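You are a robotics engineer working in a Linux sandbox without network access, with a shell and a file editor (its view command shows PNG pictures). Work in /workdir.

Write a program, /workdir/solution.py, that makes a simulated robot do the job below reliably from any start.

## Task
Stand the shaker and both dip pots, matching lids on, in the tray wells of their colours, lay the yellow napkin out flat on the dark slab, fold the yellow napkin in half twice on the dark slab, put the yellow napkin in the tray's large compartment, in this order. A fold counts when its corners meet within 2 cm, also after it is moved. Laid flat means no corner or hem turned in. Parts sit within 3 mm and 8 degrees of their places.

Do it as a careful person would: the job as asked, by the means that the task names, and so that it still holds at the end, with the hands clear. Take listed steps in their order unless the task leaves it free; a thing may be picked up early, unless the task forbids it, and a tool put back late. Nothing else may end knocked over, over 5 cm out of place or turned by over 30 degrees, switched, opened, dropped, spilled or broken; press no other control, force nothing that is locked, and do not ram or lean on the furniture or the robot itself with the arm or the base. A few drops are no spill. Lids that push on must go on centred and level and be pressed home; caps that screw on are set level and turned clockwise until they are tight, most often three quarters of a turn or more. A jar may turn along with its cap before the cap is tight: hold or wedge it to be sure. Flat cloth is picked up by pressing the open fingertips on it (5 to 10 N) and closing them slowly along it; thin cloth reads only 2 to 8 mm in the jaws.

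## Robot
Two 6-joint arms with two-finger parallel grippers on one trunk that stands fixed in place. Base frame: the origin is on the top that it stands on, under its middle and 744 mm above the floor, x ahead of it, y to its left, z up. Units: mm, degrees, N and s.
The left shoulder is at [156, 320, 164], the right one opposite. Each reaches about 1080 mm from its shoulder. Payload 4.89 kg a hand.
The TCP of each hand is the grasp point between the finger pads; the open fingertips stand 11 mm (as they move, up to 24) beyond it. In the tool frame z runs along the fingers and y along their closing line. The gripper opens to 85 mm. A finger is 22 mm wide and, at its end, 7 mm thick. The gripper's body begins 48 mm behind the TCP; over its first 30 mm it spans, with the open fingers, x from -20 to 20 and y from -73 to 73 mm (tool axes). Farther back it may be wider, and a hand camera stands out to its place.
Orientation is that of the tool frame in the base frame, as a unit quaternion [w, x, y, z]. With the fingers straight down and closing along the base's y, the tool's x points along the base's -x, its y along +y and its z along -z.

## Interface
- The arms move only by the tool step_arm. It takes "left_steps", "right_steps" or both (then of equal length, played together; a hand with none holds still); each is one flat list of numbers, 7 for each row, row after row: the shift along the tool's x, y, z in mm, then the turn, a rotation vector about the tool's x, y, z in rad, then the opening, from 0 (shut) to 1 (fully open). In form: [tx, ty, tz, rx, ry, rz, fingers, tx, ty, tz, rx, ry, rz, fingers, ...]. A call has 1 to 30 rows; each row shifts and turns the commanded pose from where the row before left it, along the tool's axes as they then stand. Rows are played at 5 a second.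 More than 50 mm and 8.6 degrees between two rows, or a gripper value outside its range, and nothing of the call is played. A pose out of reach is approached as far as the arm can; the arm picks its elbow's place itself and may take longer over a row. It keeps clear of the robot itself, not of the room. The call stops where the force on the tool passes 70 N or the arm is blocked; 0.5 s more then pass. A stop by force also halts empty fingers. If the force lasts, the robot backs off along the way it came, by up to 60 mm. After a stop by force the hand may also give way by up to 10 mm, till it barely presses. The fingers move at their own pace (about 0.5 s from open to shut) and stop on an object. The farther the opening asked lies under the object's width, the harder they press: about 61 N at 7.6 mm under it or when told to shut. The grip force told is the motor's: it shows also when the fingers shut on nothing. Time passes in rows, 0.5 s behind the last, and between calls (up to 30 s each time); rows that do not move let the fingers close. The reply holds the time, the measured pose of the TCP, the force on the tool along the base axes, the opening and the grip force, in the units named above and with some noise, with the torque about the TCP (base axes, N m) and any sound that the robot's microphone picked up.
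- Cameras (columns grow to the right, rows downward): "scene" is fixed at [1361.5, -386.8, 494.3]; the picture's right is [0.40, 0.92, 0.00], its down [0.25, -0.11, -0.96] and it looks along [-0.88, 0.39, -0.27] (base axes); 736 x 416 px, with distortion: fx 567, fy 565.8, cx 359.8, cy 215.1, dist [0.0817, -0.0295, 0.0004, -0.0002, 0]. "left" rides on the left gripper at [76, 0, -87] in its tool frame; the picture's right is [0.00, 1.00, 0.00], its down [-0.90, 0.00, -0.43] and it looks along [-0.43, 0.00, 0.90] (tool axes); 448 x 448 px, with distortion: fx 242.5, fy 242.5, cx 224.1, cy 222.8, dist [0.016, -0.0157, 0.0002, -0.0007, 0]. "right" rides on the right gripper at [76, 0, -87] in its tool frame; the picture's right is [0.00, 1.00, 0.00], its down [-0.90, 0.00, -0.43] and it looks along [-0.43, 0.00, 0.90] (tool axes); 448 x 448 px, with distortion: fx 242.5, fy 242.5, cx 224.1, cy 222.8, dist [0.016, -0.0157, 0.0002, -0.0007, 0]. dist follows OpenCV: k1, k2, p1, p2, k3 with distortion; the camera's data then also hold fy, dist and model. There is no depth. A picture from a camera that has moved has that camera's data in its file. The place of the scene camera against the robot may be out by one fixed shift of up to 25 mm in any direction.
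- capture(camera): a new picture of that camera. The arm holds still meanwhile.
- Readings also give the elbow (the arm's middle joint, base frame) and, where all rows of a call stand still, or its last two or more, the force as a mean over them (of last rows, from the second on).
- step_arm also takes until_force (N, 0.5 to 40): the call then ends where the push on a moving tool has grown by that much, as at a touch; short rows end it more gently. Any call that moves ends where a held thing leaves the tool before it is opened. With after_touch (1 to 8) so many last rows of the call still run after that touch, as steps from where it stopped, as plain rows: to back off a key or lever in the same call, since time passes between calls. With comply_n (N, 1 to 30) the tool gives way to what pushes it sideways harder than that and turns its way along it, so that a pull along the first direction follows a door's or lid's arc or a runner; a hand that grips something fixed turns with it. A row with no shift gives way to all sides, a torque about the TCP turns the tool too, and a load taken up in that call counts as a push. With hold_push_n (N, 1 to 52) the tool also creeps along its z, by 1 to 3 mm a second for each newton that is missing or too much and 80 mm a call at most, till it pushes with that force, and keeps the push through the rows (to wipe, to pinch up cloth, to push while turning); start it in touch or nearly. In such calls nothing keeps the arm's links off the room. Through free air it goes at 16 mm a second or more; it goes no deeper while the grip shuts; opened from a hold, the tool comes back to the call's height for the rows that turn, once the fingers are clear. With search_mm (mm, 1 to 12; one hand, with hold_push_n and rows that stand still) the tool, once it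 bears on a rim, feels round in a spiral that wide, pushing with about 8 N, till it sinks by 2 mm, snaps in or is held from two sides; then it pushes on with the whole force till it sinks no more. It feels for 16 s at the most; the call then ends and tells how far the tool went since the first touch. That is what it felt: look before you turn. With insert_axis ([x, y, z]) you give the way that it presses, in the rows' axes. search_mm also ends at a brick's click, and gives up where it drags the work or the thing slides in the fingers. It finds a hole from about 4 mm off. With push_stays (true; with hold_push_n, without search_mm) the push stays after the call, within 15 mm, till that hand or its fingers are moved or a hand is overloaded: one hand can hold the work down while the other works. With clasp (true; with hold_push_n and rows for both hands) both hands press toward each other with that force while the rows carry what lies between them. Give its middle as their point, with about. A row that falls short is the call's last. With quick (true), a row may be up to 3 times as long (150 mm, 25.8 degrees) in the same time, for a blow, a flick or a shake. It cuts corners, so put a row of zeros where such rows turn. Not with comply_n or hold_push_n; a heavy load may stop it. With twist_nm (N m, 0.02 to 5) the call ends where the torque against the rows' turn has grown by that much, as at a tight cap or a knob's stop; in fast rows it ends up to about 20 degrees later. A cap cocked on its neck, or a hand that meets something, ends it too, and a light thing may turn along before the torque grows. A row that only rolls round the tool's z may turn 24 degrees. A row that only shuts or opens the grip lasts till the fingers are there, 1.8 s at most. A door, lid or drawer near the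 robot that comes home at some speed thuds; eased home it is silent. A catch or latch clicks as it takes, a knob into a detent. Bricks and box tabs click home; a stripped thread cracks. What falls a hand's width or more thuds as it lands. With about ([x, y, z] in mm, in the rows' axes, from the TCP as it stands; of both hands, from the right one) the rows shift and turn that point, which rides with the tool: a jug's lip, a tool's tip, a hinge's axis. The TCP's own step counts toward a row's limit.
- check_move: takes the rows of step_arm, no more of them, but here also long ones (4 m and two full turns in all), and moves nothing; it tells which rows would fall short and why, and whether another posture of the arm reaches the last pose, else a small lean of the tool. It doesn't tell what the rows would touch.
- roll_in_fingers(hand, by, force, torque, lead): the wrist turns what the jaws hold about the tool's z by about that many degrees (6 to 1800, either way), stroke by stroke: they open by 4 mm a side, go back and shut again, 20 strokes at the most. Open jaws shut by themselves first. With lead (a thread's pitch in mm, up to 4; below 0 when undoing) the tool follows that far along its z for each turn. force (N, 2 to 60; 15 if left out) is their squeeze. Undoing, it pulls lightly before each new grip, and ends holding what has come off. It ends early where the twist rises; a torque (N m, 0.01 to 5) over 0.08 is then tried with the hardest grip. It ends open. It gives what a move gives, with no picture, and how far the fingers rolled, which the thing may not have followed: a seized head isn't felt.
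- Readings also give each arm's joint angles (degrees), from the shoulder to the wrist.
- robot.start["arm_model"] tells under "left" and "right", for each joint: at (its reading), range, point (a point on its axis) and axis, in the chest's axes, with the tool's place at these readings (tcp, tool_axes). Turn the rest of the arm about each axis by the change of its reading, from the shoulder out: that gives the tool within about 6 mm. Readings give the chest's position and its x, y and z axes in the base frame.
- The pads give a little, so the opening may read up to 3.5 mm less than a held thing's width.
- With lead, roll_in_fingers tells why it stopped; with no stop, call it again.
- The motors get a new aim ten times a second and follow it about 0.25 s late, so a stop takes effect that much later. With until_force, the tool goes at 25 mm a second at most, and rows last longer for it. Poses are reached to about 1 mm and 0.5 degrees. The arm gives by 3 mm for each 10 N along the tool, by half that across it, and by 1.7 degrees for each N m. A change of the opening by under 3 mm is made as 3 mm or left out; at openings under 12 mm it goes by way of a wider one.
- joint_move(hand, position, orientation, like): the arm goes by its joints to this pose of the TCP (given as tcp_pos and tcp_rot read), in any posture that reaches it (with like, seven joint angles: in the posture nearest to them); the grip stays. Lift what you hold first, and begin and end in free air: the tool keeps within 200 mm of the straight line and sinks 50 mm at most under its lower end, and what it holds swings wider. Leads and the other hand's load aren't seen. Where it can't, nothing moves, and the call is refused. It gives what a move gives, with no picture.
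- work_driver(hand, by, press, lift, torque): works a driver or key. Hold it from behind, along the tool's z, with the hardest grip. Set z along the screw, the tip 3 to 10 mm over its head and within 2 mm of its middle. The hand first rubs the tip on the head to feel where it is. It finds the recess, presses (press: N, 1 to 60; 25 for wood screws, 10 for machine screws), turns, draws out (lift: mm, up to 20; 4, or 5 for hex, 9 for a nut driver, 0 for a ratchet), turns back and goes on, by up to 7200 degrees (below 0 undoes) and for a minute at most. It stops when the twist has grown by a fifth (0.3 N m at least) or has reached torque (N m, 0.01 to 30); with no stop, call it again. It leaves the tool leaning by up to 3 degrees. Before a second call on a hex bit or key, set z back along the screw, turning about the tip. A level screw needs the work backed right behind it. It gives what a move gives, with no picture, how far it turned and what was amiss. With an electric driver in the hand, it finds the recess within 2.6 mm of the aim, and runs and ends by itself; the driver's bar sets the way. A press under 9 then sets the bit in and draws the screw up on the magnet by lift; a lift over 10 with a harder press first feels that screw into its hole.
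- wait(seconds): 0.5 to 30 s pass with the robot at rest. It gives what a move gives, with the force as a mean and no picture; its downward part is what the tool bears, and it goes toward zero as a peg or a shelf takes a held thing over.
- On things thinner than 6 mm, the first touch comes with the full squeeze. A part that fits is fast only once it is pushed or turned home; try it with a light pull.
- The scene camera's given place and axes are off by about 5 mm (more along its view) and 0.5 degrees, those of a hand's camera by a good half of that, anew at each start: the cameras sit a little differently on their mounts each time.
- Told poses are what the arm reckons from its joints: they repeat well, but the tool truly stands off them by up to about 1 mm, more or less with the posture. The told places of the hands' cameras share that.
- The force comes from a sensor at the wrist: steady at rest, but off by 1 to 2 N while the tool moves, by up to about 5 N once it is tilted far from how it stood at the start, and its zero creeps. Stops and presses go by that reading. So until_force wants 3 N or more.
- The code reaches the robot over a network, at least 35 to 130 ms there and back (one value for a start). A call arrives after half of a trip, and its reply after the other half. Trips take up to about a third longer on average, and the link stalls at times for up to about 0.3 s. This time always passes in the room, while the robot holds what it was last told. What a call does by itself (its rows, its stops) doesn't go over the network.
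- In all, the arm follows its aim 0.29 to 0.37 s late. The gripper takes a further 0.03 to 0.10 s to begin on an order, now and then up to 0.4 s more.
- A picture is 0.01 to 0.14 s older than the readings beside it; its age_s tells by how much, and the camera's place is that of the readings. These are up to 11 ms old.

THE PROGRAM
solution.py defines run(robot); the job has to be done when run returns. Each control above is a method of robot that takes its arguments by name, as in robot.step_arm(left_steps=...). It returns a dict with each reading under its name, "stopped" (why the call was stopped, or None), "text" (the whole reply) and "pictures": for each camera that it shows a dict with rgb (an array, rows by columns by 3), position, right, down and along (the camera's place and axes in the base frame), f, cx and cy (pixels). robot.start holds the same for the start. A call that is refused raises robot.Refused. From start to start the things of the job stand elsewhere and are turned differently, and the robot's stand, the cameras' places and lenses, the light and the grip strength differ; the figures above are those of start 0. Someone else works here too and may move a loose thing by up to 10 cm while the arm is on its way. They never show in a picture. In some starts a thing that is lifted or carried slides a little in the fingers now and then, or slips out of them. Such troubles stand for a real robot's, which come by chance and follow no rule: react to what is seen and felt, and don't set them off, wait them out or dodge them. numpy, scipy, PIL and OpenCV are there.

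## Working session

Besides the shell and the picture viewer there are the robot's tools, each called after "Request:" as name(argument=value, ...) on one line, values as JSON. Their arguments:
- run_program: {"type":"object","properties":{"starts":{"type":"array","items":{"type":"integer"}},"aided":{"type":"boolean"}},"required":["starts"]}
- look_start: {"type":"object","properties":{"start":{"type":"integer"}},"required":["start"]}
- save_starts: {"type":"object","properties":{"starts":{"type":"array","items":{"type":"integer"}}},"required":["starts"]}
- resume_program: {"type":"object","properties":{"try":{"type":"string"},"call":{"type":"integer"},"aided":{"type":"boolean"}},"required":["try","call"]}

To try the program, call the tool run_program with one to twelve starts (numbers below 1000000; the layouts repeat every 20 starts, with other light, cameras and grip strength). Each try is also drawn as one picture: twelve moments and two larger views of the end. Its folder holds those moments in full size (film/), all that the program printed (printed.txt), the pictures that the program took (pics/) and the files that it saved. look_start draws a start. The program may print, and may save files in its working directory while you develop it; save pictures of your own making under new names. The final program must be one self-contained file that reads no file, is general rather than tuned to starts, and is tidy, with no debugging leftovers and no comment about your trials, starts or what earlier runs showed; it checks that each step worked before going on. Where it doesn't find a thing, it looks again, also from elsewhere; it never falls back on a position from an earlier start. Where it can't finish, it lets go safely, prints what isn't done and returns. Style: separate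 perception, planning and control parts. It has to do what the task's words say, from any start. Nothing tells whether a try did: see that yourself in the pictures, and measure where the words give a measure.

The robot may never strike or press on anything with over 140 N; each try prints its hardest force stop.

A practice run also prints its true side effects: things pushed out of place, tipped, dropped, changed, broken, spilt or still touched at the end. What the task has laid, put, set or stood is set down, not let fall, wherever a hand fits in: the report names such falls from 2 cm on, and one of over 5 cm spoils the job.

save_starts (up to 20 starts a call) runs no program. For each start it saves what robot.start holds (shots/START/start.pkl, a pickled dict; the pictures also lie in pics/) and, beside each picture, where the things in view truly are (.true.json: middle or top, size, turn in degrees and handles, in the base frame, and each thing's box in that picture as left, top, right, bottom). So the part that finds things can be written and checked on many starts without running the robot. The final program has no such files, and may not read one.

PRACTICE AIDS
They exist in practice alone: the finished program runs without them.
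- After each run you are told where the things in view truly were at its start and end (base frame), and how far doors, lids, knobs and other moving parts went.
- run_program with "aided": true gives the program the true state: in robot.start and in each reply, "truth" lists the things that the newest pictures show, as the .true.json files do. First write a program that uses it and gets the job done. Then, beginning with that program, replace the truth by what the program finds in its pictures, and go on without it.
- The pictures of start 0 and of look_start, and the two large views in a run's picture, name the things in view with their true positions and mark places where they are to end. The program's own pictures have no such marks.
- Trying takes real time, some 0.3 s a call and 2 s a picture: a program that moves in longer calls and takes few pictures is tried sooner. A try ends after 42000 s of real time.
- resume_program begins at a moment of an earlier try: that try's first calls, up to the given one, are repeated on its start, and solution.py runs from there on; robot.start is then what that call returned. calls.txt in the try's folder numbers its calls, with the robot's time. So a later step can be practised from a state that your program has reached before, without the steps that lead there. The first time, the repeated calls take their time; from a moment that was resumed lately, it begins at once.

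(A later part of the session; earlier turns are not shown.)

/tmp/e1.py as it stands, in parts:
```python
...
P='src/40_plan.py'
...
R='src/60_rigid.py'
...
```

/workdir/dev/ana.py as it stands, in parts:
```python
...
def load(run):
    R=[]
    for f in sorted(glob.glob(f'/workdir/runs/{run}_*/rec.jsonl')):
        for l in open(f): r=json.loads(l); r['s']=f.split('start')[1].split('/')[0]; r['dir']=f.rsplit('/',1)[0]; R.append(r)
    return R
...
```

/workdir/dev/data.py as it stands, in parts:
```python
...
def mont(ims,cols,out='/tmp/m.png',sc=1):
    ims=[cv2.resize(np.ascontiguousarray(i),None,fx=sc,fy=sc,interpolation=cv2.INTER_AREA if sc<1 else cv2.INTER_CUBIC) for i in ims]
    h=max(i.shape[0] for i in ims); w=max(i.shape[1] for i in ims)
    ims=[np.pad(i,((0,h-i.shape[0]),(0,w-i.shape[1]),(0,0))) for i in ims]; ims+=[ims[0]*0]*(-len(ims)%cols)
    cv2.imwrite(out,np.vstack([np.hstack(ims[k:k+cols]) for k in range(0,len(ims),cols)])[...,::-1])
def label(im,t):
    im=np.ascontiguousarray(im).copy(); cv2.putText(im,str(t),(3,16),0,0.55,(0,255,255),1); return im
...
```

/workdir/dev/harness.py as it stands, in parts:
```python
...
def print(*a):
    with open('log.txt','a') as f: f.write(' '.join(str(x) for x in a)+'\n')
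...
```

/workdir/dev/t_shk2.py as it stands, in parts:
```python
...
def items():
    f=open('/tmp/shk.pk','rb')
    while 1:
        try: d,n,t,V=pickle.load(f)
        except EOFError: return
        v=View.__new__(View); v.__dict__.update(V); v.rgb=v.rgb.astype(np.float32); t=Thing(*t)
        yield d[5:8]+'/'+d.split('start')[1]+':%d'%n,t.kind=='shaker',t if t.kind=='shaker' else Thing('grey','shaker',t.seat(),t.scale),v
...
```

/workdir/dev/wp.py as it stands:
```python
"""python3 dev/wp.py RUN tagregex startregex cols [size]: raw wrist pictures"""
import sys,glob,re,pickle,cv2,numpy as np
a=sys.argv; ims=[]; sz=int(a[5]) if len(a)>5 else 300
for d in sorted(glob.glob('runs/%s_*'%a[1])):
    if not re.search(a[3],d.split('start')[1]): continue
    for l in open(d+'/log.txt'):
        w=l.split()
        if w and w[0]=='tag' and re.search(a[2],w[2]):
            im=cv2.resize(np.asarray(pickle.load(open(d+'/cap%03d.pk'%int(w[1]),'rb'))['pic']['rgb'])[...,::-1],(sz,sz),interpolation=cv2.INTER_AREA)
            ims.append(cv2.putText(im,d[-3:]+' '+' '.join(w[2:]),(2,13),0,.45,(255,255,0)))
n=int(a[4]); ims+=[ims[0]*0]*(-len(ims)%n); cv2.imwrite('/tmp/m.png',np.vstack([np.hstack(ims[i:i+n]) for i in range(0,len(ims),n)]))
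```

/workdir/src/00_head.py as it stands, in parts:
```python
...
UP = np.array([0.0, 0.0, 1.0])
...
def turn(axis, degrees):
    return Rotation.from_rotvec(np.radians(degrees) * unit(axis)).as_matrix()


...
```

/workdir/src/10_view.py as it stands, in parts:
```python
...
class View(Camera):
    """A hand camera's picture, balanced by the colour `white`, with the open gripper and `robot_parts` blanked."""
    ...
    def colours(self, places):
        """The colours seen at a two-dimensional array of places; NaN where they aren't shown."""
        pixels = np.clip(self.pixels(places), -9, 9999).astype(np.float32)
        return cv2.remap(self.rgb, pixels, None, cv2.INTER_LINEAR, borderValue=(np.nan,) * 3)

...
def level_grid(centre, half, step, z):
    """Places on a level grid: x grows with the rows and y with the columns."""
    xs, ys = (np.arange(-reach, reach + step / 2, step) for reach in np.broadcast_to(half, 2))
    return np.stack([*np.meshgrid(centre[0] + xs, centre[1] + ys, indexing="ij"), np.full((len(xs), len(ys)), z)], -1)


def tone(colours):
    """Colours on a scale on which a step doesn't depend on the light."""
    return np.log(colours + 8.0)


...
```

```bash
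cd /workdir && cat > dev/raw2.py <<'EOF'
"""ortho crops round the napkin in un-aided runs: raw2.py RUN startre n scale half"""
import sys,json,glob,re; sys.path.insert(0,'dev'); from data import *
globals().update(src())
a=sys.argv; n=int(a[3]); sc=float(a[4]); half=float(a[5]); rows=[]
for d in sorted(glob.glob('runs/%s_*'%a[1])):
    if not re.search(a[2],d.split('start')[1]): continue
    fs=[f for f in sorted(glob.glob(d+'/pics/*.png'),key=lambda f:int(os.path.basename(f).split('_')[0])) if 'scene' not in f]
    ims=[]
    for f in fs[::-1]:
        j=json.load(open(f[:-3]+'json')); j['rgb']=cv2.imread(f)[...,::-1]; v=View(j)
        g=level_grid((300,200),560,4,0); c=np.nan_to_num(v.colours(g)); r,gr,b=np.moveaxis(tone(c),-1,0)
        gold=(gr-b)*(r-gr>-0.04)*(r-gr<0.8*(gr-b)); m=np.uint8(gold>max(0.6,0.76*np.sort(gold,axis=None)[-500]))
        k,l,st,ce=cv2.connectedComponentsWithStats(m)
        if k<2 or st[1:,4].max()<900: continue
        cen=g[l==1+st[1:,4].argmax()].mean(0)
        g=level_grid((0,0),half,1/sc,0)@turn(UP,-95).T+[cen[0],cen[1],0]
        ims.append(label(np.nan_to_num(v.colours(g)).clip(0,255).astype(np.uint8),d[-5:]+' '+os.path.basename(f)[:-4]))
        if len(ims)==n: break
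    rows+=ims[::-1]
mont(rows,n if len(a)<7 else int(a[6]))
EOF
python3 dev/raw2.py 045 '10168|10231|10210' 6 1.4 115
```

```text
(no output)
```

View /tmp/m.png

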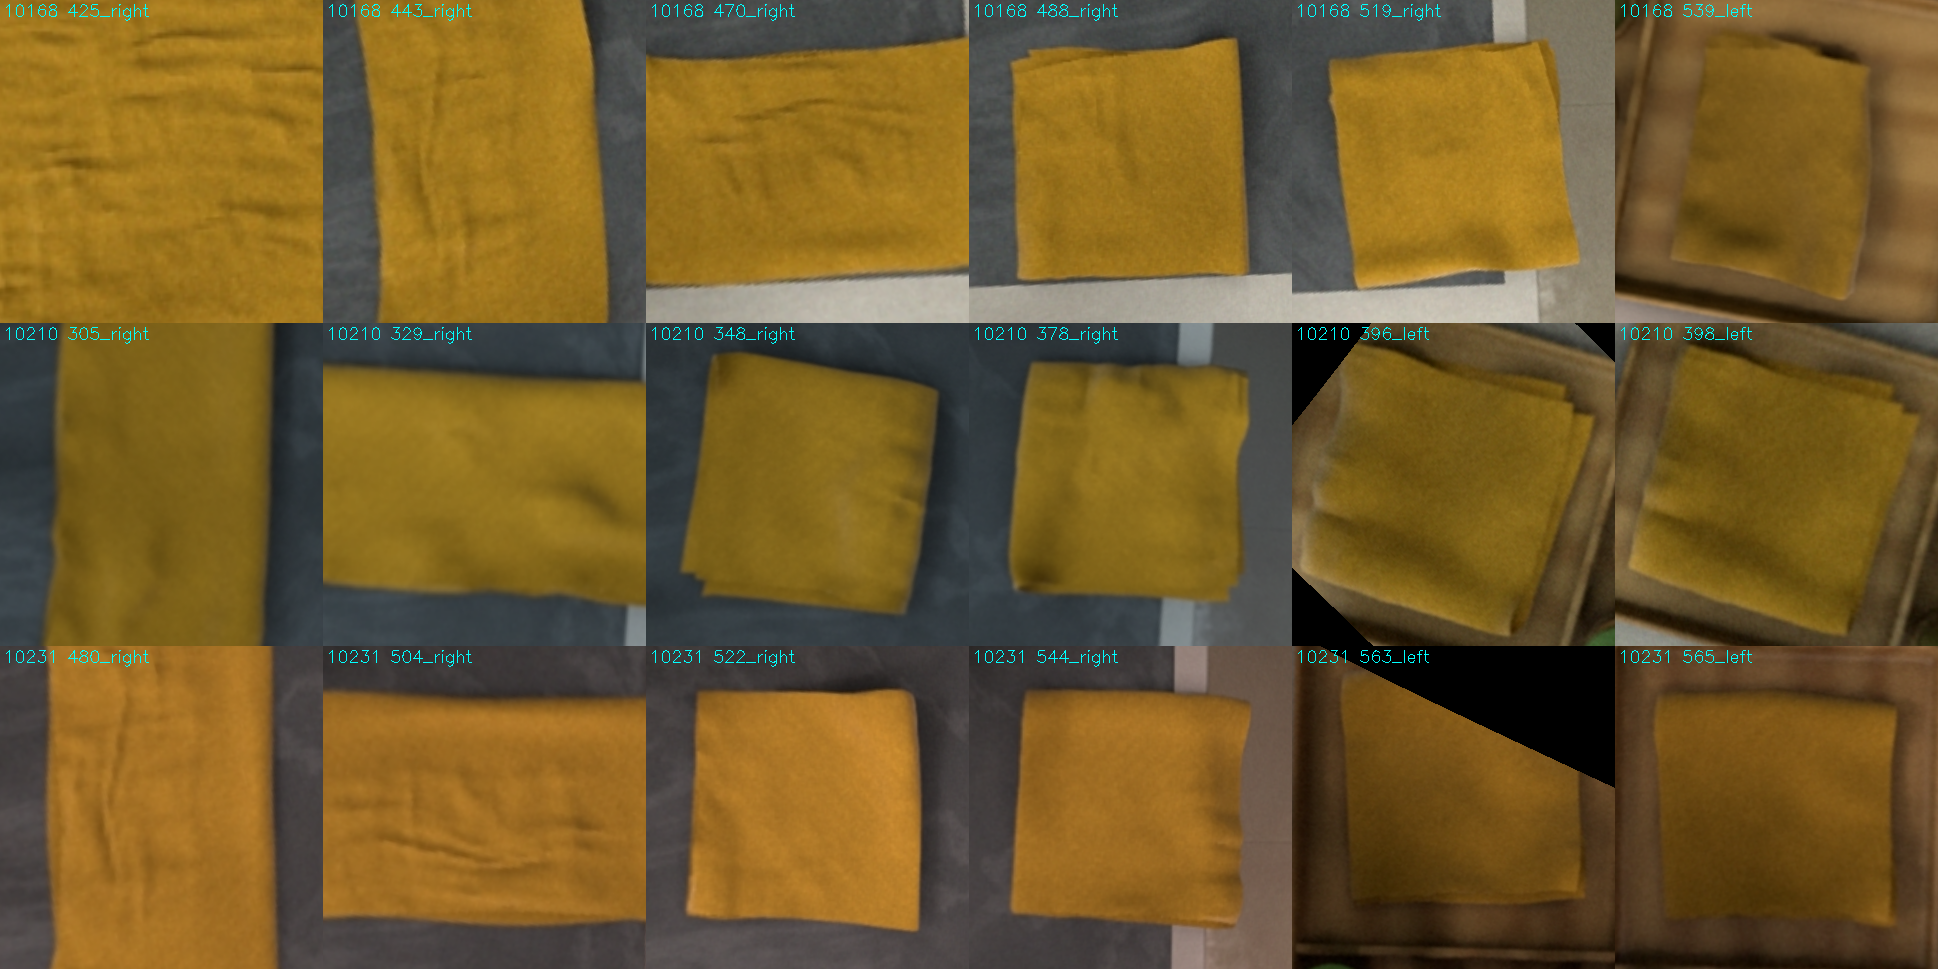

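```bash
cd /workdir && ls -d runs/0{39,40,41,42,43,44}_* | sed 's/runs.//' | tr '\n' ' '; cat dev/an28.py; cat dev/w.py; cat dev/e45.py; cat dev/harness.py
```

```text
039_start2400 039_start2421 039_start2442 039_start2463 039_start2486 039_start2507 039_start2528 039_start2549 039_start2574 039_start2595 039_start2616 039_start2637 040_start2640 040_start2642 040_start2645 040_start2648 040_start2652 040_start2656 040_start2661 040_start2663 040_start2667 040_start2670 040_start2674 040_start2679 041_start2701 041_start2706 041_start2710 041_start2713 041_start2715 041_start2718 041_start2720 041_start2724 041_start2729 041_start2731 041_start2734 041_start2737 042_start2881 042_start2903 042_start2924 042_start2946 042_start2968 042_start2989 042_start3010 042_start3031 042_start3052 042_start3073 042_start3097 042_start3118 043_start3120 043_start3142 043_start3165 043_start3187 043_start3214 043_start3235 043_start3256 043_start3279 043_start3284 043_start3308 043_start3338 043_start3341 044_start3363 044_start3388 044_start3419 044_start3430 044_start3453 044_start3462 044_start3485 044_start3508 044_start3529 044_start3541 044_start3576 044_start3592 """fold residuals by lean and tilt"""
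src=open('/workdir/dev/an25.py').read().split('for t,L in D.items()')[0].replace("name=d[-4:]","name=d[-4:],tilt=(lambda h:h[0]*h[2]*np.sign(h[1]))(list(r['holds'].values())[abs(Pd[:,1]-far[k,1]).argmin()]),py=out*(Cd[m,1].mean()-P[1]),ry=out*(C1-Cd)[m,1].mean(),rb=(Cd-C1)[b,0].mean(),rby=out*(C1-Cd)[b,1].mean(),fl=np.hypot(*(Cd[m]-P)[:,::2].T).mean(),z1=C1[m,2].max(),w=r['pinches'][-1][abs(Pd[:,1]-far[k,1]).argmin()][2]"); exec(src)
for t,L in D.items():
    L=[l for l in L if abs(l['err'])<28]; V={k:np.array([l[k] for l in L]) for k in L[0]}; globals().update(V); y=err+vgap-vflap-.55*(side-vlen); print(t,len(L))
    f=lambda v,m:'%5.1f±%.1f'%(v[m].mean(),v[m].std())
    for nm,g in(('lean',lean),('tilt',tilt)):
        for v in np.unique(g): m=g==v; print('  ',nm,'%3d n%3d'%(v,m.sum()),'y',f(y,m),'out-fl',f(out-fl,m),'fl-flap3',f(fl-flap3,m),'shift',f(shift,m),'rb',f(rb,m),'ey',f(ey-vdy,m),'ry',f(ry-rby,m),'py',f(py,m),'z',f(z1,m))
import json
MOCK='MOCK' in os.environ
def record(**k):
    with open('rec.jsonl','a') as f: f.write(json.dumps(k,default=lambda a:np.round(a,1).tolist())+'\n')
def corners(robot):
    if MOCK: return np.array(robot.truth['dark slab']['top'])+[[160,-160,0],[160,160,0],[-160,160,0],[-160,-160,0.]]
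    return np.array(robot.truth['yellow napkin']['own_corners'],float)
class Stop(Exception): pass
class LabDraping(Draping):
    def run(s,d,done):
        s.move=d; s.rec.update(kind=type(d).__name__,grasp=d.grasp._asdict(),lay=d.lay._asdict(),leans=d.leans,holds=d.holds,pinches=[],W=[]); r=Draping.run(s,d,done); s.rec['held']=r; return r
    def state(s): a=s.arms; return [(h[0],a.opening[h],a.width(h),a.squeeze(h)) for h in s.move.holds]
    def snap(s,name):
        a=s.arms
        for c in list(s.move.holds)[:1+(name=='r')]: a.picture(c); print('tag',a.robot.npic,'w%s%s'%(name,TAG(s.rec)))
        s.rec['C'+name]=corners(a.robot); s.rec['P'+name]=[a.pose(h).pos+23.7*a.pose(h).rot[:,2] for h in s.move.holds]; s.rec['F'+name]=[a.force(h) for h in s.move.holds]
    def pinch(s,g,hands,press): Draping.pinch(s,g,hands,press); s.rec['pinches'].append(s.state())
    def scoop(s,m): r=Draping.scoop(s,m); s.rec['pinches'].append(s.state()); s.snap('r'); return r
    def follow(s,st,step,**k): Draping.follow(s,st,step,**k); s.rec['W'].append(s.state())
    def carry(s,m):
        r=Draping.carry(s,m)
        if r and m.grasp.lean: s.snap('d')
        return r
    def slide(s,m): r=Draping.slide(s,m); s.snap('d'); return r
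def TAG(rec): return 'sh' if rec.get('kind')=='Flatten' else 'st' if rec.get('kind')=='Trail' else 's' if rec.get('kind')=='Spread' else ('sl','sm','a','b')[rec['stage']] if rec.get('kind')=='Slide' else ('s','f1','f2','in')[rec['stage']]
class LabFolding(Folding):
    LOOKS=11
    def __init__(s,eyes,D=LabDraping):
        Folding.__init__(s,eyes); s.r=eyes.arms.robot; s.draping=D(eyes.arms); s.draping.rec={'stage':0}; s.var={}; s.n=0
    def inspect(s):
        rec=s.draping.rec; tag=TAG(rec); was=s.stage
        if MOCK and s.n: s.eyes.see_napkin=lambda *a:s.fake(tag); s.eyes.check_tray=lambda:0
        nap=Folding.inspect(s); s.n+=1; note(s.r,tag,nap); t=s.r.truth['yellow napkin']
        record(**dict(rec,tag=tag,C1=corners(s.r),Q=nap.corners(),box=nap.box(s.site.slab.yaw),area=nap.area,open=t['lies_open'],top=t['top_z']-s.site.level,pic=s.r.npic,t=s.r.last['time'],var=s.var,side=s.side,slab=s.site.slab,brink=s.site.brink,comp=s.site.tray.compartment,creases=s.creases,outline=nap.outline[::2]),judged=s.stage)
        s.after(was,s.stage,nap); s.draping.rec={'stage':s.stage,'C0':corners(s.r)}; return nap
    def fake(s,tag):
        l,w={'s':(160,140),'sh':(160,160),'sl':(160,140),'sm':(160,160),'f1':(80,160),'a':(160,80),'st':(100,120)}.get(tag,(80,80)); P=np.array([[l,-w],[l,w],[-l,w],[-l,-w],[l,-w]])@turn(UP,s.site.slab.yaw)[:2,:2].T+s.place[:2]
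        return Napkin(np.vstack([np.linspace(a,b,int(span(a,b)),endpoint=False) for a,b in zip(P,P[1:])]))
    def after(s,was,st,nap):
        if s.n>s.LOOKS: raise Stop
        if st==s.var.get('reset') and not hasattr(s,'did'): s.did=1; s.stage=0
def prepare(robot,rigid=False):
    if MOCK:
        T=robot.truth; sl=T['dark slab']; S=np.array(sl['top'],float); site=Site(); site.level=S[2]; site.slab=Square(S,sl['yaw']+90,210); n=site.slab.axes()[:,1]; site.wall=(n,n@S+636); site.brink=233.
        tr=T['bamboo tasting tray']; sc=tr['size'][1]/322; A=turn(UP,tr['yaw']); site.tray=tray_from_wells(*[at_height(tr['centre'],S[2])+A@[k*74.5,114.4,0]*sc for k in(-1,1)],-90); site.bare=99.*~site.on_tray(site.grid()); return Eyes(Arms(robot,Planner(site)))
    eyes=start_eyes(robot)
    if rigid: print('left',Setting(eyes).run()); report_rigid(robot)
    else: eyes.THINGS=(); eyes.take_stock()
    return eyes
class D45(LabDraping):
    def secure(s,hands):
        Draping.secure(s,hands)
        if isinstance(s.move,(Stow,Flatten)): s.snap('h')
class F45(LabFolding):
    LOOKS=20
def main(robot):
    eyes=prepare(robot,True); F=F45(eyes,D45)
    try: print('left',F.run())
    except Stop: pass

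# ---------------- dev harness ----------------
import os, pickle, time, traceback, builtins
def print(*a):
    with open('log.txt','a') as f: f.write(' '.join(str(x) for x in a)+'\n')
def startno(): return int(os.getcwd().split('start')[-1].split('_')[0]) if 'start' in os.getcwd() else 0
def runno(): return int(os.path.basename(os.getcwd()).split('_')[0])
def things(r):
    t=r.get('truth') or []
    return {x['name']:x for x in (t if isinstance(t,list) else t['things'])}
class Proxy:
    def __init__(s,r):
        s._r=r; s.start=r.start; s.Refused=r.Refused; s.n=0; s.truth=things(r.start); s.npic=0; s.last=r.start
    def __getattr__(s,name):
        f=getattr(s._r,name)
        def call(**kw):
            r=f(**kw); s.n+=1
            if name=='check_move':
                if 'every row' not in r['text']: print('   check',r['text'][:200])
                return r
            s.truth.update(things(r)); s.fresh=things(r)
            if name=='capture':
                s.npic+=1
                pickle.dump({'pic':r['pictures'][kw['camera']],'truth':things(r),'cam':kw['camera'],'read':{k:v for k,v in s.last.items() if k not in('pictures','truth','text')}},open('cap%03d.pk'%s.npic,'wb'))
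                print('  #%d cap%03d %s'%(s.n,s.npic,kw['camera']))
            else:
                s.last=r
                hs=[h for h in HANDS if h+'_steps' in kw] or HANDS
                print('  #%d t%.1f'%(s.n,r['time']),name[:4],*['%s %s F%s w%.1f g%.0f'%(h[0].upper(),r[h+'_tcp_pos'],r[h+'_ft_force'],r[h+'_width'],r[h+'_grip_force'])+(' m%.1f'%r[h+'_mean force'][2] if name=='wait' and h+'_mean force' in r else '') for h in hs],(r['stopped'] or '')[:110], r.get('sound') or '')
            return r
        return call
def save(n,im): cv2.imwrite(n+'.png',im[...,::-1])
def run(robot):
    t0=time.time()
    try: main(Proxy(robot))
    except Exception:
        print(traceback.format_exc()); builtins.print('EXC',traceback.format_exc()[-300:])
    print('real',round(time.time()-t0))
def report_rigid(robot):
    T=robot.truth
    if 'bamboo tasting tray' not in T: return
    tr=T['bamboo tasting tray']; sc=tr['size'][1]/322; A=turn(UP,tr['yaw']); z=tr['foot_top_z'][0]
    print('RIGID',*['%.1f/z%d/t%d'%(span(T[n]['centre'],T[n[:-4]]['centre'] if 'lid' in n else tr['centre']+A@[k*74.5,114.4,0]*sc),T[n]['foot_top_z'][0]-z,T[n]['tilt']) for n,k in(('pepper shaker',0),('salsa pot',-1),('guacamole pot',1),('salsa pot lid',-1),('guacamole pot lid',1)) if n in T])
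def start_eyes(robot):
    eyes=Eyes(Arms(robot,Planner(Site()))); eyes.find_bearings(); pickle.dump((tuple(eyes.site.slab),eyes.mounts,eyes.whites),open('eyes.pk','wb')); return eyes
def nap_truth(robot):
    t=robot.truth['yellow napkin']; C=np.array(t['own_corners']); D=sorted(int(np.linalg.norm(C[i]-C[j])) for i in range(4) for j in range(i))
    return t,C,D
def note(robot,tag,nap):
    t,C,D=nap_truth(robot); Q=nap.corners(); print('tag',robot.npic,tag)
    print('>',tag,'open',t['lies_open'],'top',round(t['top_z']-C[:,2].min()),'D',[d for d in D if d<100] or D[:4],'vis',[int(span(a,b)) for a,b in zip(Q,np.roll(Q,1,0))],[int(-nap.depth(q)) for q in Q],round(nap.area**.5))
    return t,C,D
```

```bash
cd /workdir && cat > dev/an30.py <<'EOF'
"""max adjacent corner distance by stage"""
import sys,glob,json,numpy as np
def m(C):
    C=np.array(C); return np.linalg.norm(C-np.roll(C,1,0),axis=1)
S=[]
for run in sys.argv[1:]:
  for d in sorted(glob.glob('/workdir/runs/%s_*'%run)):
    try: R=[json.loads(l) for l in open(d+'/rec.jsonl')]
    except: continue
    out=[]; v={}
    for r in R:
        t=r.get('tag')
        if t in('f1','a'): x=np.sort(m(r['C1']))[1]; out.append('%s %d'%(t,x)); v[t]=x
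        elif t in('f2','b'): x=m(r['C1']).max(); out.append('%s %d'%(t+('L' if t=='f2' and len(r['holds'])==1 else '')+('(%d)'%r['leans'][1] if t=='f2' else ''),x)); v[t]=x
        elif t=='in':
            out.append('in(%d,%d) '%(np.sign(r['grasp']['lean']),r['leans'][1])+'/'.join('%d'%m(r[k]).max() for k in('Cr','Ch','Cd','C1') if k in r)+' o%d'%(100*r['open'])); v[t]=m(r['C1']).max()
    if out: print(d[-13:].replace('_start',' '),*out,sep='|')
    if len(v)==5: S.append([v[k] for k in('f1','a','f2','b','in')])
S=np.array(S); print(len(S),np.median(S,0).round(1),np.percentile(S,85,0).round(1),(S>20).mean(0).round(2))
EOF
python3 dev/an30.py 039 040 041 042 043 044
```

```text
039 2400|f1 17|a 12|f2L(10) 20
039 2421|f1 10|a 10|f2L(40) 12
039 2442|f1 9|a 10|f2L(40) 14
039 2463|f1 10|a 10|f2L(40) 8
039 2486|f1 8|a 8|f2L(40) 14
039 2507|f1 4|a 12|f2L(40) 9
039 2549|f1 8|a 10|f2L(40) 15
039 2574|f1 12|a 11|f2L(40) 19
039 2595|f1 8|a 11|f2L(40) 19
039 2616|f1 11|a 11|f2L(25) 8
039 2637|f1 11|a 12|f2L(40) 7
040 2640|f1 10|a 16|f2L(10) 31|b 34|in(1,35) 23/38/28/13 o24
040 2642|f1 10|a 9|f2(25) 10|b 20|in(1,35) 15/37/22/11 o24
040 2645|f1 13|a 15|f2(0) 8|b 10|in(1,35) 9/10/12/8 o26
040 2648|f1 11|a 15|f2(40) 11|b 12|in(1,35) 11/12/14/14 o26
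040 2652|f1 10|a 10|f2(10) 7|b 8|in(1,20) 16/14/22/7 o25
040 2656|f1 9|a 9|f2L(25) 9|b 12|in(1,35) 13/14/16/11 o26
040 2661|f1 10|a 10|f2(25) 7|b 11|in(1,35) 14/36/43/28 o21
040 2663|f1 12|a 13|f2(40) 12|b 10|b 11|b 10
040 2667|f1 14|a 14|f2(40) 17|b 17|in(1,0) 18/19/21/16 o26
040 2670|f1 8|a 14|f2(10) 10|b 16|in(1,35) 13/9/12/13 o24
040 2674|f1 12|a 12|f2(25) 21|b 24|in(1,35) 26/25/28/22 o26
040 2679|f1 9|a 14|f2(25) 9|b 20|in(1,20) 18/39/24/7 o25
041 2706|f1 12|a 13|f2(25) 10|b 14|in(1,35) 16/10 o26
041 2710|f1 13|a 19|f2(10) 10|b 13|in(1,35) 10/11 o24
041 2713|f1 7|a 6|f2(25) 7|b 13|in(1,20) 7/8 o26
041 2715|f1 15|a 15|f2(0) 15|b 21|in(1,0) 21/13 o26
041 2718|f1 13|a 16|f2(0) 23|b 24|in(1,20) 26/13 o25
041 2724|f1 4|a 4|f2(40) 9|b 16|in(1,35) 17/10 o26
041 2729|f1 9|a 9|f2(40) 8|b 13|in(1,20) 21/8 o26
041 2731|f1 9|a 12|f2(25) 22|b 23|in(1,20) 23/22 o26
041 2734|f1 7|a 8|f2(25) 6|b 7|in(1,35) 9/7 o22
041 2737|f1 9|a 9|f2(40) 7|b 10|in(1,20) 13/9 o25
042 2881|f1 9|a 11|f2(40) 9|b 11|in(-1,20) 16/13 o21
042 2903|f1 8|a 13|f2(40) 10|b 9|in(1,20) 12/22 o21
042 2924|f1 9|a 8|a 8|a 8|f2(10) 23|b 21|in(1,35) 24/21 o26
042 2946|f1 13|a 17|f2(25) 9|b 9|in(1,35) 13/9 o25
042 2968|f1 9|a 12|f2(0) 26|b 29|in(1,35) 32/31 o27
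042 2989|f1 9|a 9|f2(40) 6|b 9|in(1,20) 18/9 o26
042 3010|f1 4|a 5|f2(0) 9|b 14|in(1,35) 9/8 o26
042 3031|f1 9|a 13|f2(25) 16|b 15|b 15|b 16|in(1,20) 9/12 o26
042 3052|f1 10|a 10|f2(10) 12|b 12|in(1,20) 15/5 o26
042 3073|f1 6|a 9|f2(0) 11|b 11|in(1,20) 21/13 o27
042 3097|f1 9|a 10|f2(40) 10|b 13|in(1,20) 16/10 o26
043 3120|f1 16|a 15|f2L(10) 14|b 14|in(1,20) 20/24/13 o26
043 3142|f1 17|a 20|f2(-10) 12|b 15|in(1,20) 16/21/14 o24
043 3165|f1 8|a 8|f2(10) 6|b 11|in(1,0) 11/25/8 o24
043 3187|f1 10|a 10|f2(10) 15|b 19|in(1,20) 24/27/14 o26
043 3214|f1 12|a 12|f2(0) 13|b 14|in(1,20) 18/21/9 o27
043 3235|f1 10|a 11|f2(10) 20|b 12|in(-1,0) 13/11/13 o27
043 3256|f1 7|a 9|f2(-10) 17|b 16|in(1,20) 19/18/16 o26
043 3279|f1 11|a 13|f2(0) 13|b 13|in(1,20) 17/13/12 o23
043 3284|f1 7|a 7|f2(10) 17|b 16|in(1,20) 14/15/15 o26
043 3308|f1 5|a 9|f2(10) 5|b 6|in(1,20) 15/20/5 o21
043 3338|f1 7|a 8|f2(0) 10|b 15|in(1,20) 18/24/15 o26
043 3341|f1 7|a 9|f2(-10) 8|b 8|in(1,20) 23/14/7 o26
044 3363|f1 11|a 13|f2(40) 11|b 12|in(1,20) 13/12/15 o26|in(1,20) 79/19/21 o26|in(1,20) 16/16/28 o25|in(1,20) 53/42/34 o25|in(1,20) 80/40/35 o25|in(1,20) 42/22/47 o25|b 49|in(1,20) 64/55/58 o25|b 53|in(1,20) 51/52/53 o26
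044 3388|f1 8|a 11|f2(0) 7|b 7|in(1,20) 13/15/15 o24|b 17|b 18|b 22|in(1,20) 25/21/29 o26|b 17|b 18|b 23|in(1,20) 19/23/32 o25|in(1,20) 32/30/44 o25|b 42|b 43|b 51|in(1,20) 54/47/41 o25|b 40
044 3419|f1 8|a 12|f2(10) 14|b 18|in(1,20) 28/25/18 o25|in(1,20) 42/45/31 o25|in(1,20) 53/53/28 o25|b 12|b 17|in(1,20) 61/27/17 o26|in(1,20) 37/27/26 o25
044 3430|f1 27|a 32|f2(0) 107|b 103|in(1,20) 124/108/110 o26|b 95
044 3453|f1 8|a 9|f2(25) 17|b 21|in(1,20) 37/30/29 o25|in(1,20) 78/42/56 o22|b 61|b 60
044 3462|f1 6|a 5|f2(-10) 13|b 16|in(1,20) 28/22/23 o25|in(1,20) 79/67/64 o25|in(1,20) 62/63/70 o23|b 70|b 71|b 67|in(1,20) 73/71/69 o23|b 69|b 70|b 68|in(1,20) 71/65/69 o20|b 70|b 70|b 65|in(1,20) 67/68/69 o21|b 69
044 3485|f1 12|a 12|f2(0) 9|b 15|in(1,20) 32/18/12 o25|in(1,20) 27/34/18 o24|b 12|in(1,20) 220/146/114 o22|b 116|b 116|in(1,20) 216/237/169 o21|in(1,20) 179/150/58 o23|b 58
044 3508|f1 9|a 11|f2(40) 9
044 3529|f1 10|a 18|f2(0) 12|b 18|in(1,20) 23/18/15 o25|b 23|in(1,20) 37/34/22 o24|b 20|b 18|b 19|in(1,20) 19/27/19 o25|b 19|b 20|b 29|in(1,20) 19/28/19 o25|b 20|b 19|b 33|in(1,20) 35/36/18 o25|b 19
044 3541|f1 6|a 8|f2(40) 8|b 7|in(1,20) 76/21/14 o25|in(1,20) 10/9/15 o25|in(1,20) 20/24/42 o25|b 44|b 40|in(1,20) 23/27/13 o26|b 17|in(1,20) 66/14/20 o25|in(1,20) 34/13/23 o25|b 25|in(1,20) 46/42/16 o25|b 14|b 14|b 27|in(1,20) 39/38/17 o24|b 15|b 12
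044 3576|f1 8|a 8|f2(-10) 6|b 6|in(1,20) 22/9/11 o26|in(1,20) 25/11/25 o26|in(1,20) 70/58/35 o26|in(1,20) 41/34/44 o25|in(1,20) 53/41/44 o25|b 34|b 31|b 33|b 32|in(1,20) 55/45/38 o26|in(1,20) 50/42/48 o24|in(1,20) 45/48/41 o25
044 3592|f1 9|a 9|f2(10) 5|b 11|in(1,20) 58/22/10 o26|in(1,20) 18/14/4 o21|b 4|b 7|b 8|in(1,20) 13/16/31 o21|b 9|b 9|b 11|in(1,20) 15/13/42 o21|b 10|b 11
55 [ 9.4 11.  10.8 14.9 13.2] [13.1 15.3 17.8 28.7 31.1] [0.02 0.04 0.15 0.29 0.27]
```

```bash
cd /workdir && cat > dev/an31.py <<'EOF'
"""fold 2: the corners in the fold's frame (x = overshoot, y = toward the loose side), from the mean of the far corners before"""
import sys,glob,json,numpy as np
np.set_printoptions(precision=0,suppress=True,linewidth=200)
A=[]
for run in sys.argv[2:]:
  for d in sorted(glob.glob('/workdir/runs/%s_*'%run)):
    try: R=[json.loads(l) for l in open(d+'/rec.jsonl')]
    except: continue
    for i,r in enumerate(R):
        if r.get('tag')!='f2' or 'Cd' not in r: continue
        f1=[q for q in R[:i] if q['tag']=='f1'][-1]; top=np.linalg.norm(np.array(f1['C1'])-f1['C0'],axis=1)>150
        y=np.radians(r['slab'][1]); ex=-np.array([np.cos(y),np.sin(y),0]); ey=np.cross([0,0,1],ex)
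        C0,Cd,C1=(np.array(r[k]) for k in('C0','Cd','C1')); cen=np.array(R[i-1]['outline']).mean(0)
        if (C0.mean(0)[:2]-cen)@ey[:2]<0: ey=-ey
        page=C0@ex<(C0@ex).mean(); M=np.array([ex,ey,[0,0,1]]).T; o=C0[~page].mean(0); o[2]=r['slab'][0][2]
        order=[np.argmax(a&b) for a,b in((~page,~top),(~page,top),(page,top),(page,~top))]
        C0,Cd,C1=((C[order]-o)@M for C in(C0,Cd,C1)); P=(np.array(r['Pd'])-o)@M; P=P[np.argsort(-P[:,1])]
        worst=np.linalg.norm(C1-np.roll(C1,1,0),axis=1).max()
        if worst>60: continue
        f=lambda v:'('+','.join('%d'%round(x) for x in v)+')'
        A.append([*C1[2]-C1[1],*C1[3]-C1[0],*C1[2]-C1[3],*C1[1]-C1[0],len(P)])
        if worst>float(sys.argv[1]): print(d[-4:],'L%d'%r['leans'][1],'w%d'%worst,'0:',f(C0[1,:2]-C0[0,:2]),f(C0[2]),f(C0[3]),'| d:',f(Cd[0,:2]),f(Cd[1,:2]),f(Cd[2]),f(Cd[3]),'P',f(P[0,:2]),'| 1:',*map(f,C1))
A=np.array(A)
for n in(1,2): B=A[A[:,-1]==n,:-1]; print(n,len(B),'inner,outer,page,base',B.mean(0).reshape(4,3).tolist().__repr__()[:0],*['%.1f±%.1f'%x for x in zip(B.mean(0),B.std(0))])
EOF
python3 dev/an31.py 13.5 040 041 042 043 044
```

```text
2640 L10 w31 0: (-7,-1) (-318,16,4) (-320,16,-12) | d: (5,-5) (-2,-3) (0,-23,2) (-10,-2,25) P (-24,-74) | 1: (5,-3,1) (-1,-2,2) (1,-22,2) (-8,-3,25)
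2667 L40 w17 0: (5,-13) (-315,12,-2) (-322,7,-8) | d: (3,6) (8,-7) (-10,7,23) (-5,2,31) P (-20,-19) | 1: (7,8,0) (14,-5,0) (4,8,4) (8,5,4)
2674 L25 w21 0: (-4,5) (-315,-4,3) (-314,2,-3) | d: (5,-4) (7,-3) (-16,-2,27) (-17,3,27) P (-22,-22) | 1: (8,-3,1) (15,-4,9) (-6,3,8) (-9,8,8)
2715 L0 w15 0: (-3,12) (-319,-1,-1) (-314,7,-4) | d: (4,-7) (3,4) (-24,-1,32) (-24,8,27) P (-24,-16) | 1: (4,-7,0) (3,4,4) (10,-1,2) (4,8,6)
2718 L0 w23 0: (-5,12) (-319,13,1) (-315,18,1) | d: (5,-6) (0,9) (-21,3,29) (-21,9,22) P (-21,-15) | 1: (6,-4,0) (2,10,6) (5,7,5) (-7,12,9)
2731 L25 w22 0: (-7,2) (-323,7,0) (-320,7,-12) | d: (0,-2) (-7,0) (-9,-10,38) (-10,-9,38) P (-20,-26) | 1: (0,-2,2) (-7,1,2) (14,-5,0) (7,-2,6)
2924 L10 w23 0: (-8,1) (-321,11,-9) (-316,18,-8) | d: (1,-1) (-5,0) (-14,-9,37) (-15,-2,34) P (-19,-24) | 1: (0,1,1) (-7,3,1) (14,-8,2) (10,-5,13)
2968 L0 w26 0: (-8,3) (-318,12,8) (-319,12,-4) | d: (2,2) (-6,7) (-24,1,38) (-25,4,33) P (-25,-19) | 1: (10,7,4) (3,11,3) (22,-7,3) (11,-4,12)
3031 L25 w16 0: (-6,8) (-328,3,2) (-323,2,-11) | d: (5,-2) (-1,7) (-9,-4,38) (-11,-3,35) P (-18,-18) | 1: (6,-3,0) (0,6,1) (14,2,0) (7,-2,15)
3120 L10 w14 0: (-4,14) (-316,25,8) (-316,23,0) | d: (2,-6) (-2,7) (-1,5,25) (-4,-1,27) P (-27,-68) | 1: (2,-6,1) (-3,8,1) (7,5,4) (3,3,12)
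3187 L10 w14 0: (0,-9) (-309,11,-2) (-315,8,-6) | d: (4,5) (4,-5) (-22,4,31) (-22,0,36) P (-27,-18) | 1: (4,4,1) (3,-5,4) (-1,4,8) (-8,5,10)
3214 L0 w13 0: (1,9) (-322,5,-1) (-318,6,-8) | d: (3,-5) (4,3) (-22,6,37) (-22,8,35) P (-23,-16) | 1: (3,-5,1) (4,4,2) (10,5,2) (7,8,4)
3235 L10 w20 0: (-1,-2) (-321,13,-8) (-316,9,-18) | d: (1,0) (-1,-2) (-19,-2,44) (-21,-2,36) P (-24,-23) | 1: (1,0,0) (-1,-2,1) (19,-2,1) (7,-1,3)
3256 L-10 w17 0: (-4,2) (-319,30,-1) (-324,23,-3) | d: (-1,2) (-4,3) (-25,3,31) (-27,-3,34) P (-26,-21) | 1: (-1,2,1) (-3,3,2) (14,-1,1) (12,-5,2)
3284 L10 w17 0: (-3,6) (-315,20,4) (-313,24,-1) | d: (0,-1) (-4,4) (-19,-5,32) (-19,0,31) P (-23,-22) | 1: (0,-1,1) (-4,6,1) (7,-7,4) (2,-2,13)
3419 L10 w14 0: (0,-6) (-318,0,-6) (-314,1,-18) | d: (5,3) (9,-3) (-26,6,32) (-26,9,36) P (-30,-18) | 1: (5,3,0) (9,-3,0) (-1,7,2) (-2,9,4)
3453 L25 w17 0: (-1,-3) (-316,-3,-13) (-309,-3,-20) | d: (1,2) (1,0) (-14,-7,30) (-13,-12,34) P (-20,-22) | 1: (1,2,1) (1,-1,2) (5,-3,3) (4,-15,6)
1 3 inner,outer,page,base  2.3±6.1 -8.7±8.1 1.0±1.4 -3.6±7.3 0.9±6.1 14.0±7.3 4.3±4.2 -6.1±9.2 -10.7±9.2 -1.6±5.6 3.5±7.2 2.3±2.6
2 53 inner,outer,page,base  4.5±7.7 -1.3±5.1 0.7±1.2 -0.6±5.3 2.3±6.2 5.6±3.2 3.3±3.8 -1.5±4.0 -3.6±3.4 -1.8±3.5 2.1±5.4 1.4±1.6
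```

```bash
cd /workdir/dev && cat an25.py; python3 an28.py 040 041 042 043 044
```

```text
"""error budget of both folds"""
import sys,glob,json
exec(''.join(open(f).read() for f in sorted(glob.glob('/workdir/src/*.py'))))
def reg(name,y,**X):
    A=np.c_[np.ones(len(y)),*X.values()] if X else np.ones((len(y),1)); w=np.linalg.lstsq(A,y,rcond=None)[0]; e=y-A@w
    print('  %-14s sd %.1f -> %.1f max %.1f '%(name,np.std(y),np.sqrt((e**2).sum()/(len(y)-len(w))),abs(e).max()),'c %.1f'%w[0],*['%s %.2f'%(k,v) for k,v in zip(X,w[1:])])
D={'f1':[],'f2':[]}
for run in sys.argv[1:]:
  for d in sorted(glob.glob('/workdir/runs/%s_*'%run)):
    try: R=[json.loads(l) for l in open(d+'/rec.jsonl')]
    except: continue
    for i,r in enumerate(R):
        if r['tag'] not in D or not r.get('held') or len(r['holds'])<2 or r['grasp']['lean']==-30 or 'Pd' not in r: continue
        C0,C1=np.array(r['C0']),np.array(r['C1']); mv=np.linalg.norm(C1-C0,axis=1)>150
        if mv.sum()!=2: continue
        O=np.array(R[i-1]['outline']); yaw,(far,near)=Napkin(O).ends(r['slab'][1]); F=turn(UP,yaw); z=r['slab'][0][2]*UP
        C0,C1,Cd,Pd,g,e=((np.array(v)-z)@F for v in(C0,C1,r['Cd'],r['Pd'],r['grasp']['middle'],r['lay']['end']))
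        for k in(0,1):
            on=abs(C0[:,1]-far[k,1])<60
            if not on.any(): continue
            b,m=on&~mv,on&mv; P=Pd[abs(Pd[:,1]-far[k,1]).argmin()]; out=2*k-1
            D[r['tag']].append(dict(err=C1[b,0].mean()-C1[m,0].mean(),ey=out*(C1[m,1].mean()-C1[b,1].mean()),far=far[k,0]-C0[b,0].mean(),farz=C0[b,2].max(),near=near[k,0]-C0[m,0].mean(),nearz=C0[m,2].mean(),nearzz=C0[m,2].max(),
              flap=C0[m,0].mean()-g[0],flap3=np.hypot(C0[m,0]-g[0],C0[m,2]-2).mean(),vflap=near[k,0]-g[0],gap=P[0]-C0[b,0].mean(),vgap=P[0]-far[k,0],lean=r['leans'][1],side=r['side']-320,vlen=near[k,0]-far[k,0]-320,out=P[0]-C1[m,0].mean(),shift=(C0-C1)[b,0].mean(),dsp=np.ptp(C0[b,0]),
              dy=out*(C0[m,1].mean()-C0[b,1].mean()+e[1]-g[1]),vdy=out*(near[k,1]-far[k,1]+e[1]-g[1]),dn=near[k,0]-near[:,0].mean(),df=far[k,0]-far[:,0].mean(),name=d[-4:]))
for t,L in D.items():
    L=[l for l in L if abs(l['err'])<28]; V={k:np.array([l[k] for l in L]) for k in L[0]}; globals().update(V); print(t,len(L))
    reg('far',far,z=farz,dsp=dsp); reg('near',near,z=nearz,zz=nearzz); reg('out',out,flap=flap3,lean=lean); reg('shift',shift,flap=flap3,gap=gap)
    reg('err true',err,flap=flap3,gap=gap,lean=lean); reg('err true2d',err,flap=flap,gap=gap,lean=lean); reg('err true2d+s',err,flap=flap,gap=gap,lean=lean,side=side); reg('err seen',err,flap=vflap,gap=vgap,lean=lean,side=side); reg('err seen+z',err,flap=vflap,gap=vgap,lean=lean,side=side,fz=farz,nz=nearzz)
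    reg('ey true',ey,dy=dy); reg('ey seen',ey,dy=vdy)
    y=err+vgap-vflap; print('   side',side.mean().round(1),side.std().round(1),'vlen',vlen.mean().round(1),vlen.std().round(1),'err',err.mean().round(1))
    reg('y',y,lean=lean); reg('y',y,lean=lean,short=side-vlen); reg('y',y,lean=lean,short=side-vlen,dl=dn-df); reg('y',y,lean=lean,side=side,vlen=vlen); reg('y',y,lean=lean,side=side,vlen=vlen,vflap=vflap,dn=dn,df=df); reg('err',err,dn=dn,df=df)
f1 114
   lean -10 n  6 y   7.4±6.5 out-fl   9.5±4.9 fl-flap3  -2.6±3.0 shift   2.7±3.2 rb  -0.2±0.3 ey  -2.5±2.9 ry   3.1±4.1 py  14.7±9.3 z   5.9±4.5
   lean   0 n  6 y   2.3±2.7 out-fl   6.4±2.0 fl-flap3  -1.8±1.3 shift   3.3±2.6 rb  -0.5±0.8 ey  -2.7±3.0 ry   1.5±1.6 py  19.1±4.1 z   6.9±3.2
   lean  10 n 12 y   4.4±4.5 out-fl   7.2±2.7 fl-flap3  -1.5±2.9 shift   1.8±2.7 rb  -0.2±1.1 ey  -2.2±3.1 ry   3.3±2.2 py  13.3±5.3 z   5.5±3.1
   lean  25 n 54 y  -1.3±4.1 out-fl   2.5±3.1 fl-flap3  -3.0±3.1 shift   2.2±2.3 rb   0.0±0.5 ey  -0.4±3.0 ry   4.3±2.2 py  11.5±7.0 z   5.0±3.1
   lean  40 n 36 y  -4.0±6.2 out-fl   1.1±4.3 fl-flap3  -2.5±2.3 shift   3.0±4.8 rb   1.6±3.9 ey  -0.3±5.9 ry   6.1±4.6 py  10.2±9.7 z   4.1±2.7
   tilt -30 n 26 y  -1.0±3.8 out-fl   4.7±3.4 fl-flap3  -2.4±3.0 shift   3.5±3.4 rb   0.2±1.9 ey  -1.3±3.3 ry   4.6±4.3 py   5.8±5.4 z   3.8±2.4
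   tilt -15 n 30 y  -1.6±7.4 out-fl   2.1±3.7 fl-flap3  -2.3±2.6 shift   2.1±1.6 rb   0.3±0.7 ey   0.1±6.0 ry   7.2±3.2 py   4.5±5.6 z   4.0±2.8
   tilt   0 n 51 y  -0.8±5.9 out-fl   2.2±4.0 fl-flap3  -3.1±2.8 shift   1.5±2.3 rb   0.3±1.1 ey  -0.9±3.4 ry   3.3±2.0 py  17.7±3.0 z   6.0±3.2
   tilt  15 n  7 y   1.1±5.1 out-fl   8.7±6.1 fl-flap3  -1.0±1.8 shift   7.6±7.9 rb   3.5±7.7 ey  -1.9±2.8 ry   2.7±3.3 py  23.1±4.1 z   5.2±4.6
f2 54
   lean -10 n  5 y   8.0±3.1 out-fl  16.1±3.4 fl-flap3  -7.2±3.3 shift   1.3±3.8 rb   0.6±0.8 ey  -0.8±2.7 ry   0.1±1.3 py  20.0±3.5 z   5.7±2.8
   lean   0 n 13 y   5.0±6.2 out-fl  13.1±8.9 fl-flap3  -5.7±2.6 shift   3.7±3.8 rb   2.1±3.2 ey  -3.9±14.8 ry  -0.3±3.5 py  17.2±13.7 z   7.0±3.1
   lean  10 n 12 y   1.6±5.5 out-fl  10.8±2.9 fl-flap3  -6.6±2.1 shift   2.6±2.9 rb  -0.2±0.4 ey   0.3±4.0 ry   0.2±1.6 py  20.5±2.9 z   6.5±4.1
   lean  25 n 11 y  -0.5±6.8 out-fl   6.4±2.4 fl-flap3  -6.3±1.7 shift   1.7±3.4 rb   0.0±1.9 ey  -0.8±4.8 ry   2.5±1.8 py  19.1±3.4 z   6.6±3.6
   lean  40 n 13 y  -5.3±2.7 out-fl   5.6±1.3 fl-flap3  -6.2±1.2 shift   4.5±2.4 rb   1.9±1.4 ey   1.9±2.6 ry   1.2±1.4 py  21.3±2.7 z   5.9±2.4
   tilt  15 n 36 y  -0.9±6.8 out-fl   8.5±5.8 fl-flap3  -6.2±2.1 shift   3.3±3.2 rb   0.8±1.6 ey   0.0±9.4 ry   0.7±1.5 py  19.9±8.7 z   5.9±3.1
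   tilt  30 n 18 y   4.5±5.4 out-fl  12.1±5.8 fl-flap3  -6.5±2.3 shift   2.5±3.8 rb   1.3±3.0 ey  -2.0±4.8 ry   0.9±3.7 py  19.0±3.4 z   7.5±3.5
```

```bash
cd /workdir/dev && python3 an25.py 040 041 042 043 044 | sed -n '/^f2/,$p'
```

```text
f2 54
  far            sd 1.5 -> 1.3 max 3.6  c 0.9 z 0.02 dsp -0.30
  near           sd 2.4 -> 2.4 max 8.2  c -0.6 z -0.03 zz 0.07
  out            sd 7.3 -> 5.9 max 31.5  c 7.5 flap 0.96 lean -0.20
  shift          sd 3.4 -> 3.4 max 10.8  c 8.7 flap -0.34 gap 0.10
  err true       sd 6.5 -> 5.3 max 24.5  c -9.8 flap 1.24 gap -0.67 lean -0.17
  err true2d     sd 6.5 -> 5.6 max 24.8  c -3.9 flap 0.95 gap -0.53 lean -0.17
  err true2d+s   sd 6.5 -> 5.6 max 25.2  c -5.1 flap 0.98 gap -0.54 lean -0.17 side 0.28
  err seen       sd 6.5 -> 5.5 max 18.1  c 7.5 flap 1.08 gap -1.06 lean -0.31 side 0.20
  err seen+z     sd 6.5 -> 5.0 max 18.0  c 8.7 flap 1.31 gap -1.24 lean -0.33 side 0.11 fz -0.42 nz -0.46
  ey true        sd 7.9 -> 5.4 max 26.5  c -4.0 dy 1.79
  ey seen        sd 7.9 -> 7.9 max 44.3  c 0.0 dy -1.48
   side 2.5 2.0 vlen -2.0 3.5 err 1.6
  y              sd 7.2 -> 5.4 max 18.0  c 8.1 lean -0.29
  y              sd 7.2 -> 5.4 max 17.7  c 7.2 lean -0.28 short 0.15
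  y              sd 7.2 -> 5.1 max 17.0  c 5.8 lean -0.29 short 0.31 dl 0.40
  y              sd 7.2 -> 5.4 max 17.9  c 6.7 lean -0.28 side 0.35 vlen -0.16
  y              sd 7.2 -> 5.2 max 15.4  c 3.5 lean -0.29 side 0.16 vlen -0.41 vflap 0.13 dn 0.55 df -0.26
  err            sd 6.5 -> 6.1 max 17.6  c 2.0 dn 0.71 df 0.70
```

```bash
cd /workdir && cat > dev/an32.py <<'EOF'
"""offsets between the two layers of the halved napkin, stage by stage (x toward the far end, y toward the loose side)"""
import sys,glob,json,numpy as np
A={}
for run in sys.argv[1:]:
  for d in sorted(glob.glob('/workdir/runs/%s_*'%run)):
    try: R=[json.loads(l) for l in open(d+'/rec.jsonl')]
    except: continue
    for i,r in enumerate(R):
        if r.get('tag')!='f2' or 'Cd' not in r or len(r['holds'])<2: continue
        f1=[q for q in R[:i] if q['tag']=='f1'][-1]; top=np.linalg.norm(np.array(f1['C1'])-f1['C0'],axis=1)>150
        page=np.linalg.norm(np.array(r['C1'])-r['C0'],axis=1)>150
        order=[np.argmax(a&b) for a,b in((~page,~top),(~page,top),(page,top),(page,~top))]
        C1=np.array(r['C1'])
        if np.linalg.norm(C1-np.roll(C1,1,0),axis=1).max()>60: continue
        for nm,q in(('f1',f1),('a',R[i-1])):
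            C=np.array(q['C1'])[order]; ex=(C[0]+C[1]-C[2]-C[3])*[1,1,0]; ex/=np.linalg.norm(ex); ey=np.cross([0,0,1],ex)
            if (C.mean(0)[:2]-np.mean(q['outline'],0))@ey[:2]<0: ey=-ey
            M=np.array([ex,ey,[0,0,1]]).T; C=C@M; s=np.mean(r['side'])
            A.setdefault(nm+' far',[]).append(C[1]-C[0]); A.setdefault(nm+' near',[]).append(C[2]-C[3]); A.setdefault(nm+' len top,bottom,diff',[]).append([C[1,0]-C[2,0]-s,C[0,0]-C[3,0]-s,C[1,0]-C[2,0]-C[0,0]+C[3,0]])
        C0,Cr,Cd,C1=(np.array(r[k])[order]@M for k in('C0','Cr','Cd','C1'))
        for nm,a,b in(('scoop',C0,Cr),('arc',Cr,Cd),('release',Cd,C1)):
            A.setdefault(nm+' bottom',[]).append((b-a)[0]); A.setdefault(nm+' top',[]).append((b-a)[1])
        for nm,C,P in(('r',Cr,r['Pr']),('d',Cd,r['Pd'])):
            P=np.array(P)@M; P=P[P[:,1].argmax()]; f=np.hypot(*(C[2:]-P)[:,::2].T); A.setdefault('flap '+nm+' inner,outer,diff',[]).append([*f,f[0]-f[1]])
for k,v in A.items(): print('%-26s'%k,*['%5.1f±%.1f'%x for x in zip(np.mean(v,0),np.std(v,0))])
EOF
python3 dev/an32.py 040 041 042 043 044; python3 dev/wp.py 042 'w[rd]f2' '2924|2968|3031|2946|3052' 6 320
```

```text
f1 far                      -2.8±3.0   1.7±5.3   4.2±3.4
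f1 near                      3.3±3.7   0.9±5.0   3.2±3.0
f1 len top,bottom,diff      -8.3±3.7  -2.2±5.0  -6.1±4.8
a far                       -3.0±2.9   2.1±5.3   4.3±3.5
a near                      -0.8±3.6  -0.3±4.1   8.2±4.8
a len top,bottom,diff       -5.2±3.6  -2.9±3.6  -2.3±4.3
scoop bottom                -0.0±0.3  -0.0±0.3   0.0±0.0
scoop top                   -0.1±0.4  -0.0±0.2  -0.0±0.2
arc bottom                   1.7±2.1   0.1±1.2   0.1±1.0
arc top                      2.6±2.6  -0.2±1.7  -1.2±2.9
release bottom               0.8±2.0   0.5±1.2  -0.3±0.9
release top                  1.2±2.5   0.6±1.3  -1.9±2.5
flap r inner,outer,diff     18.0±3.6  17.4±2.9   0.6±3.8
flap d inner,outer,diff     16.7±3.4  18.0±3.1  -1.3±3.9
```

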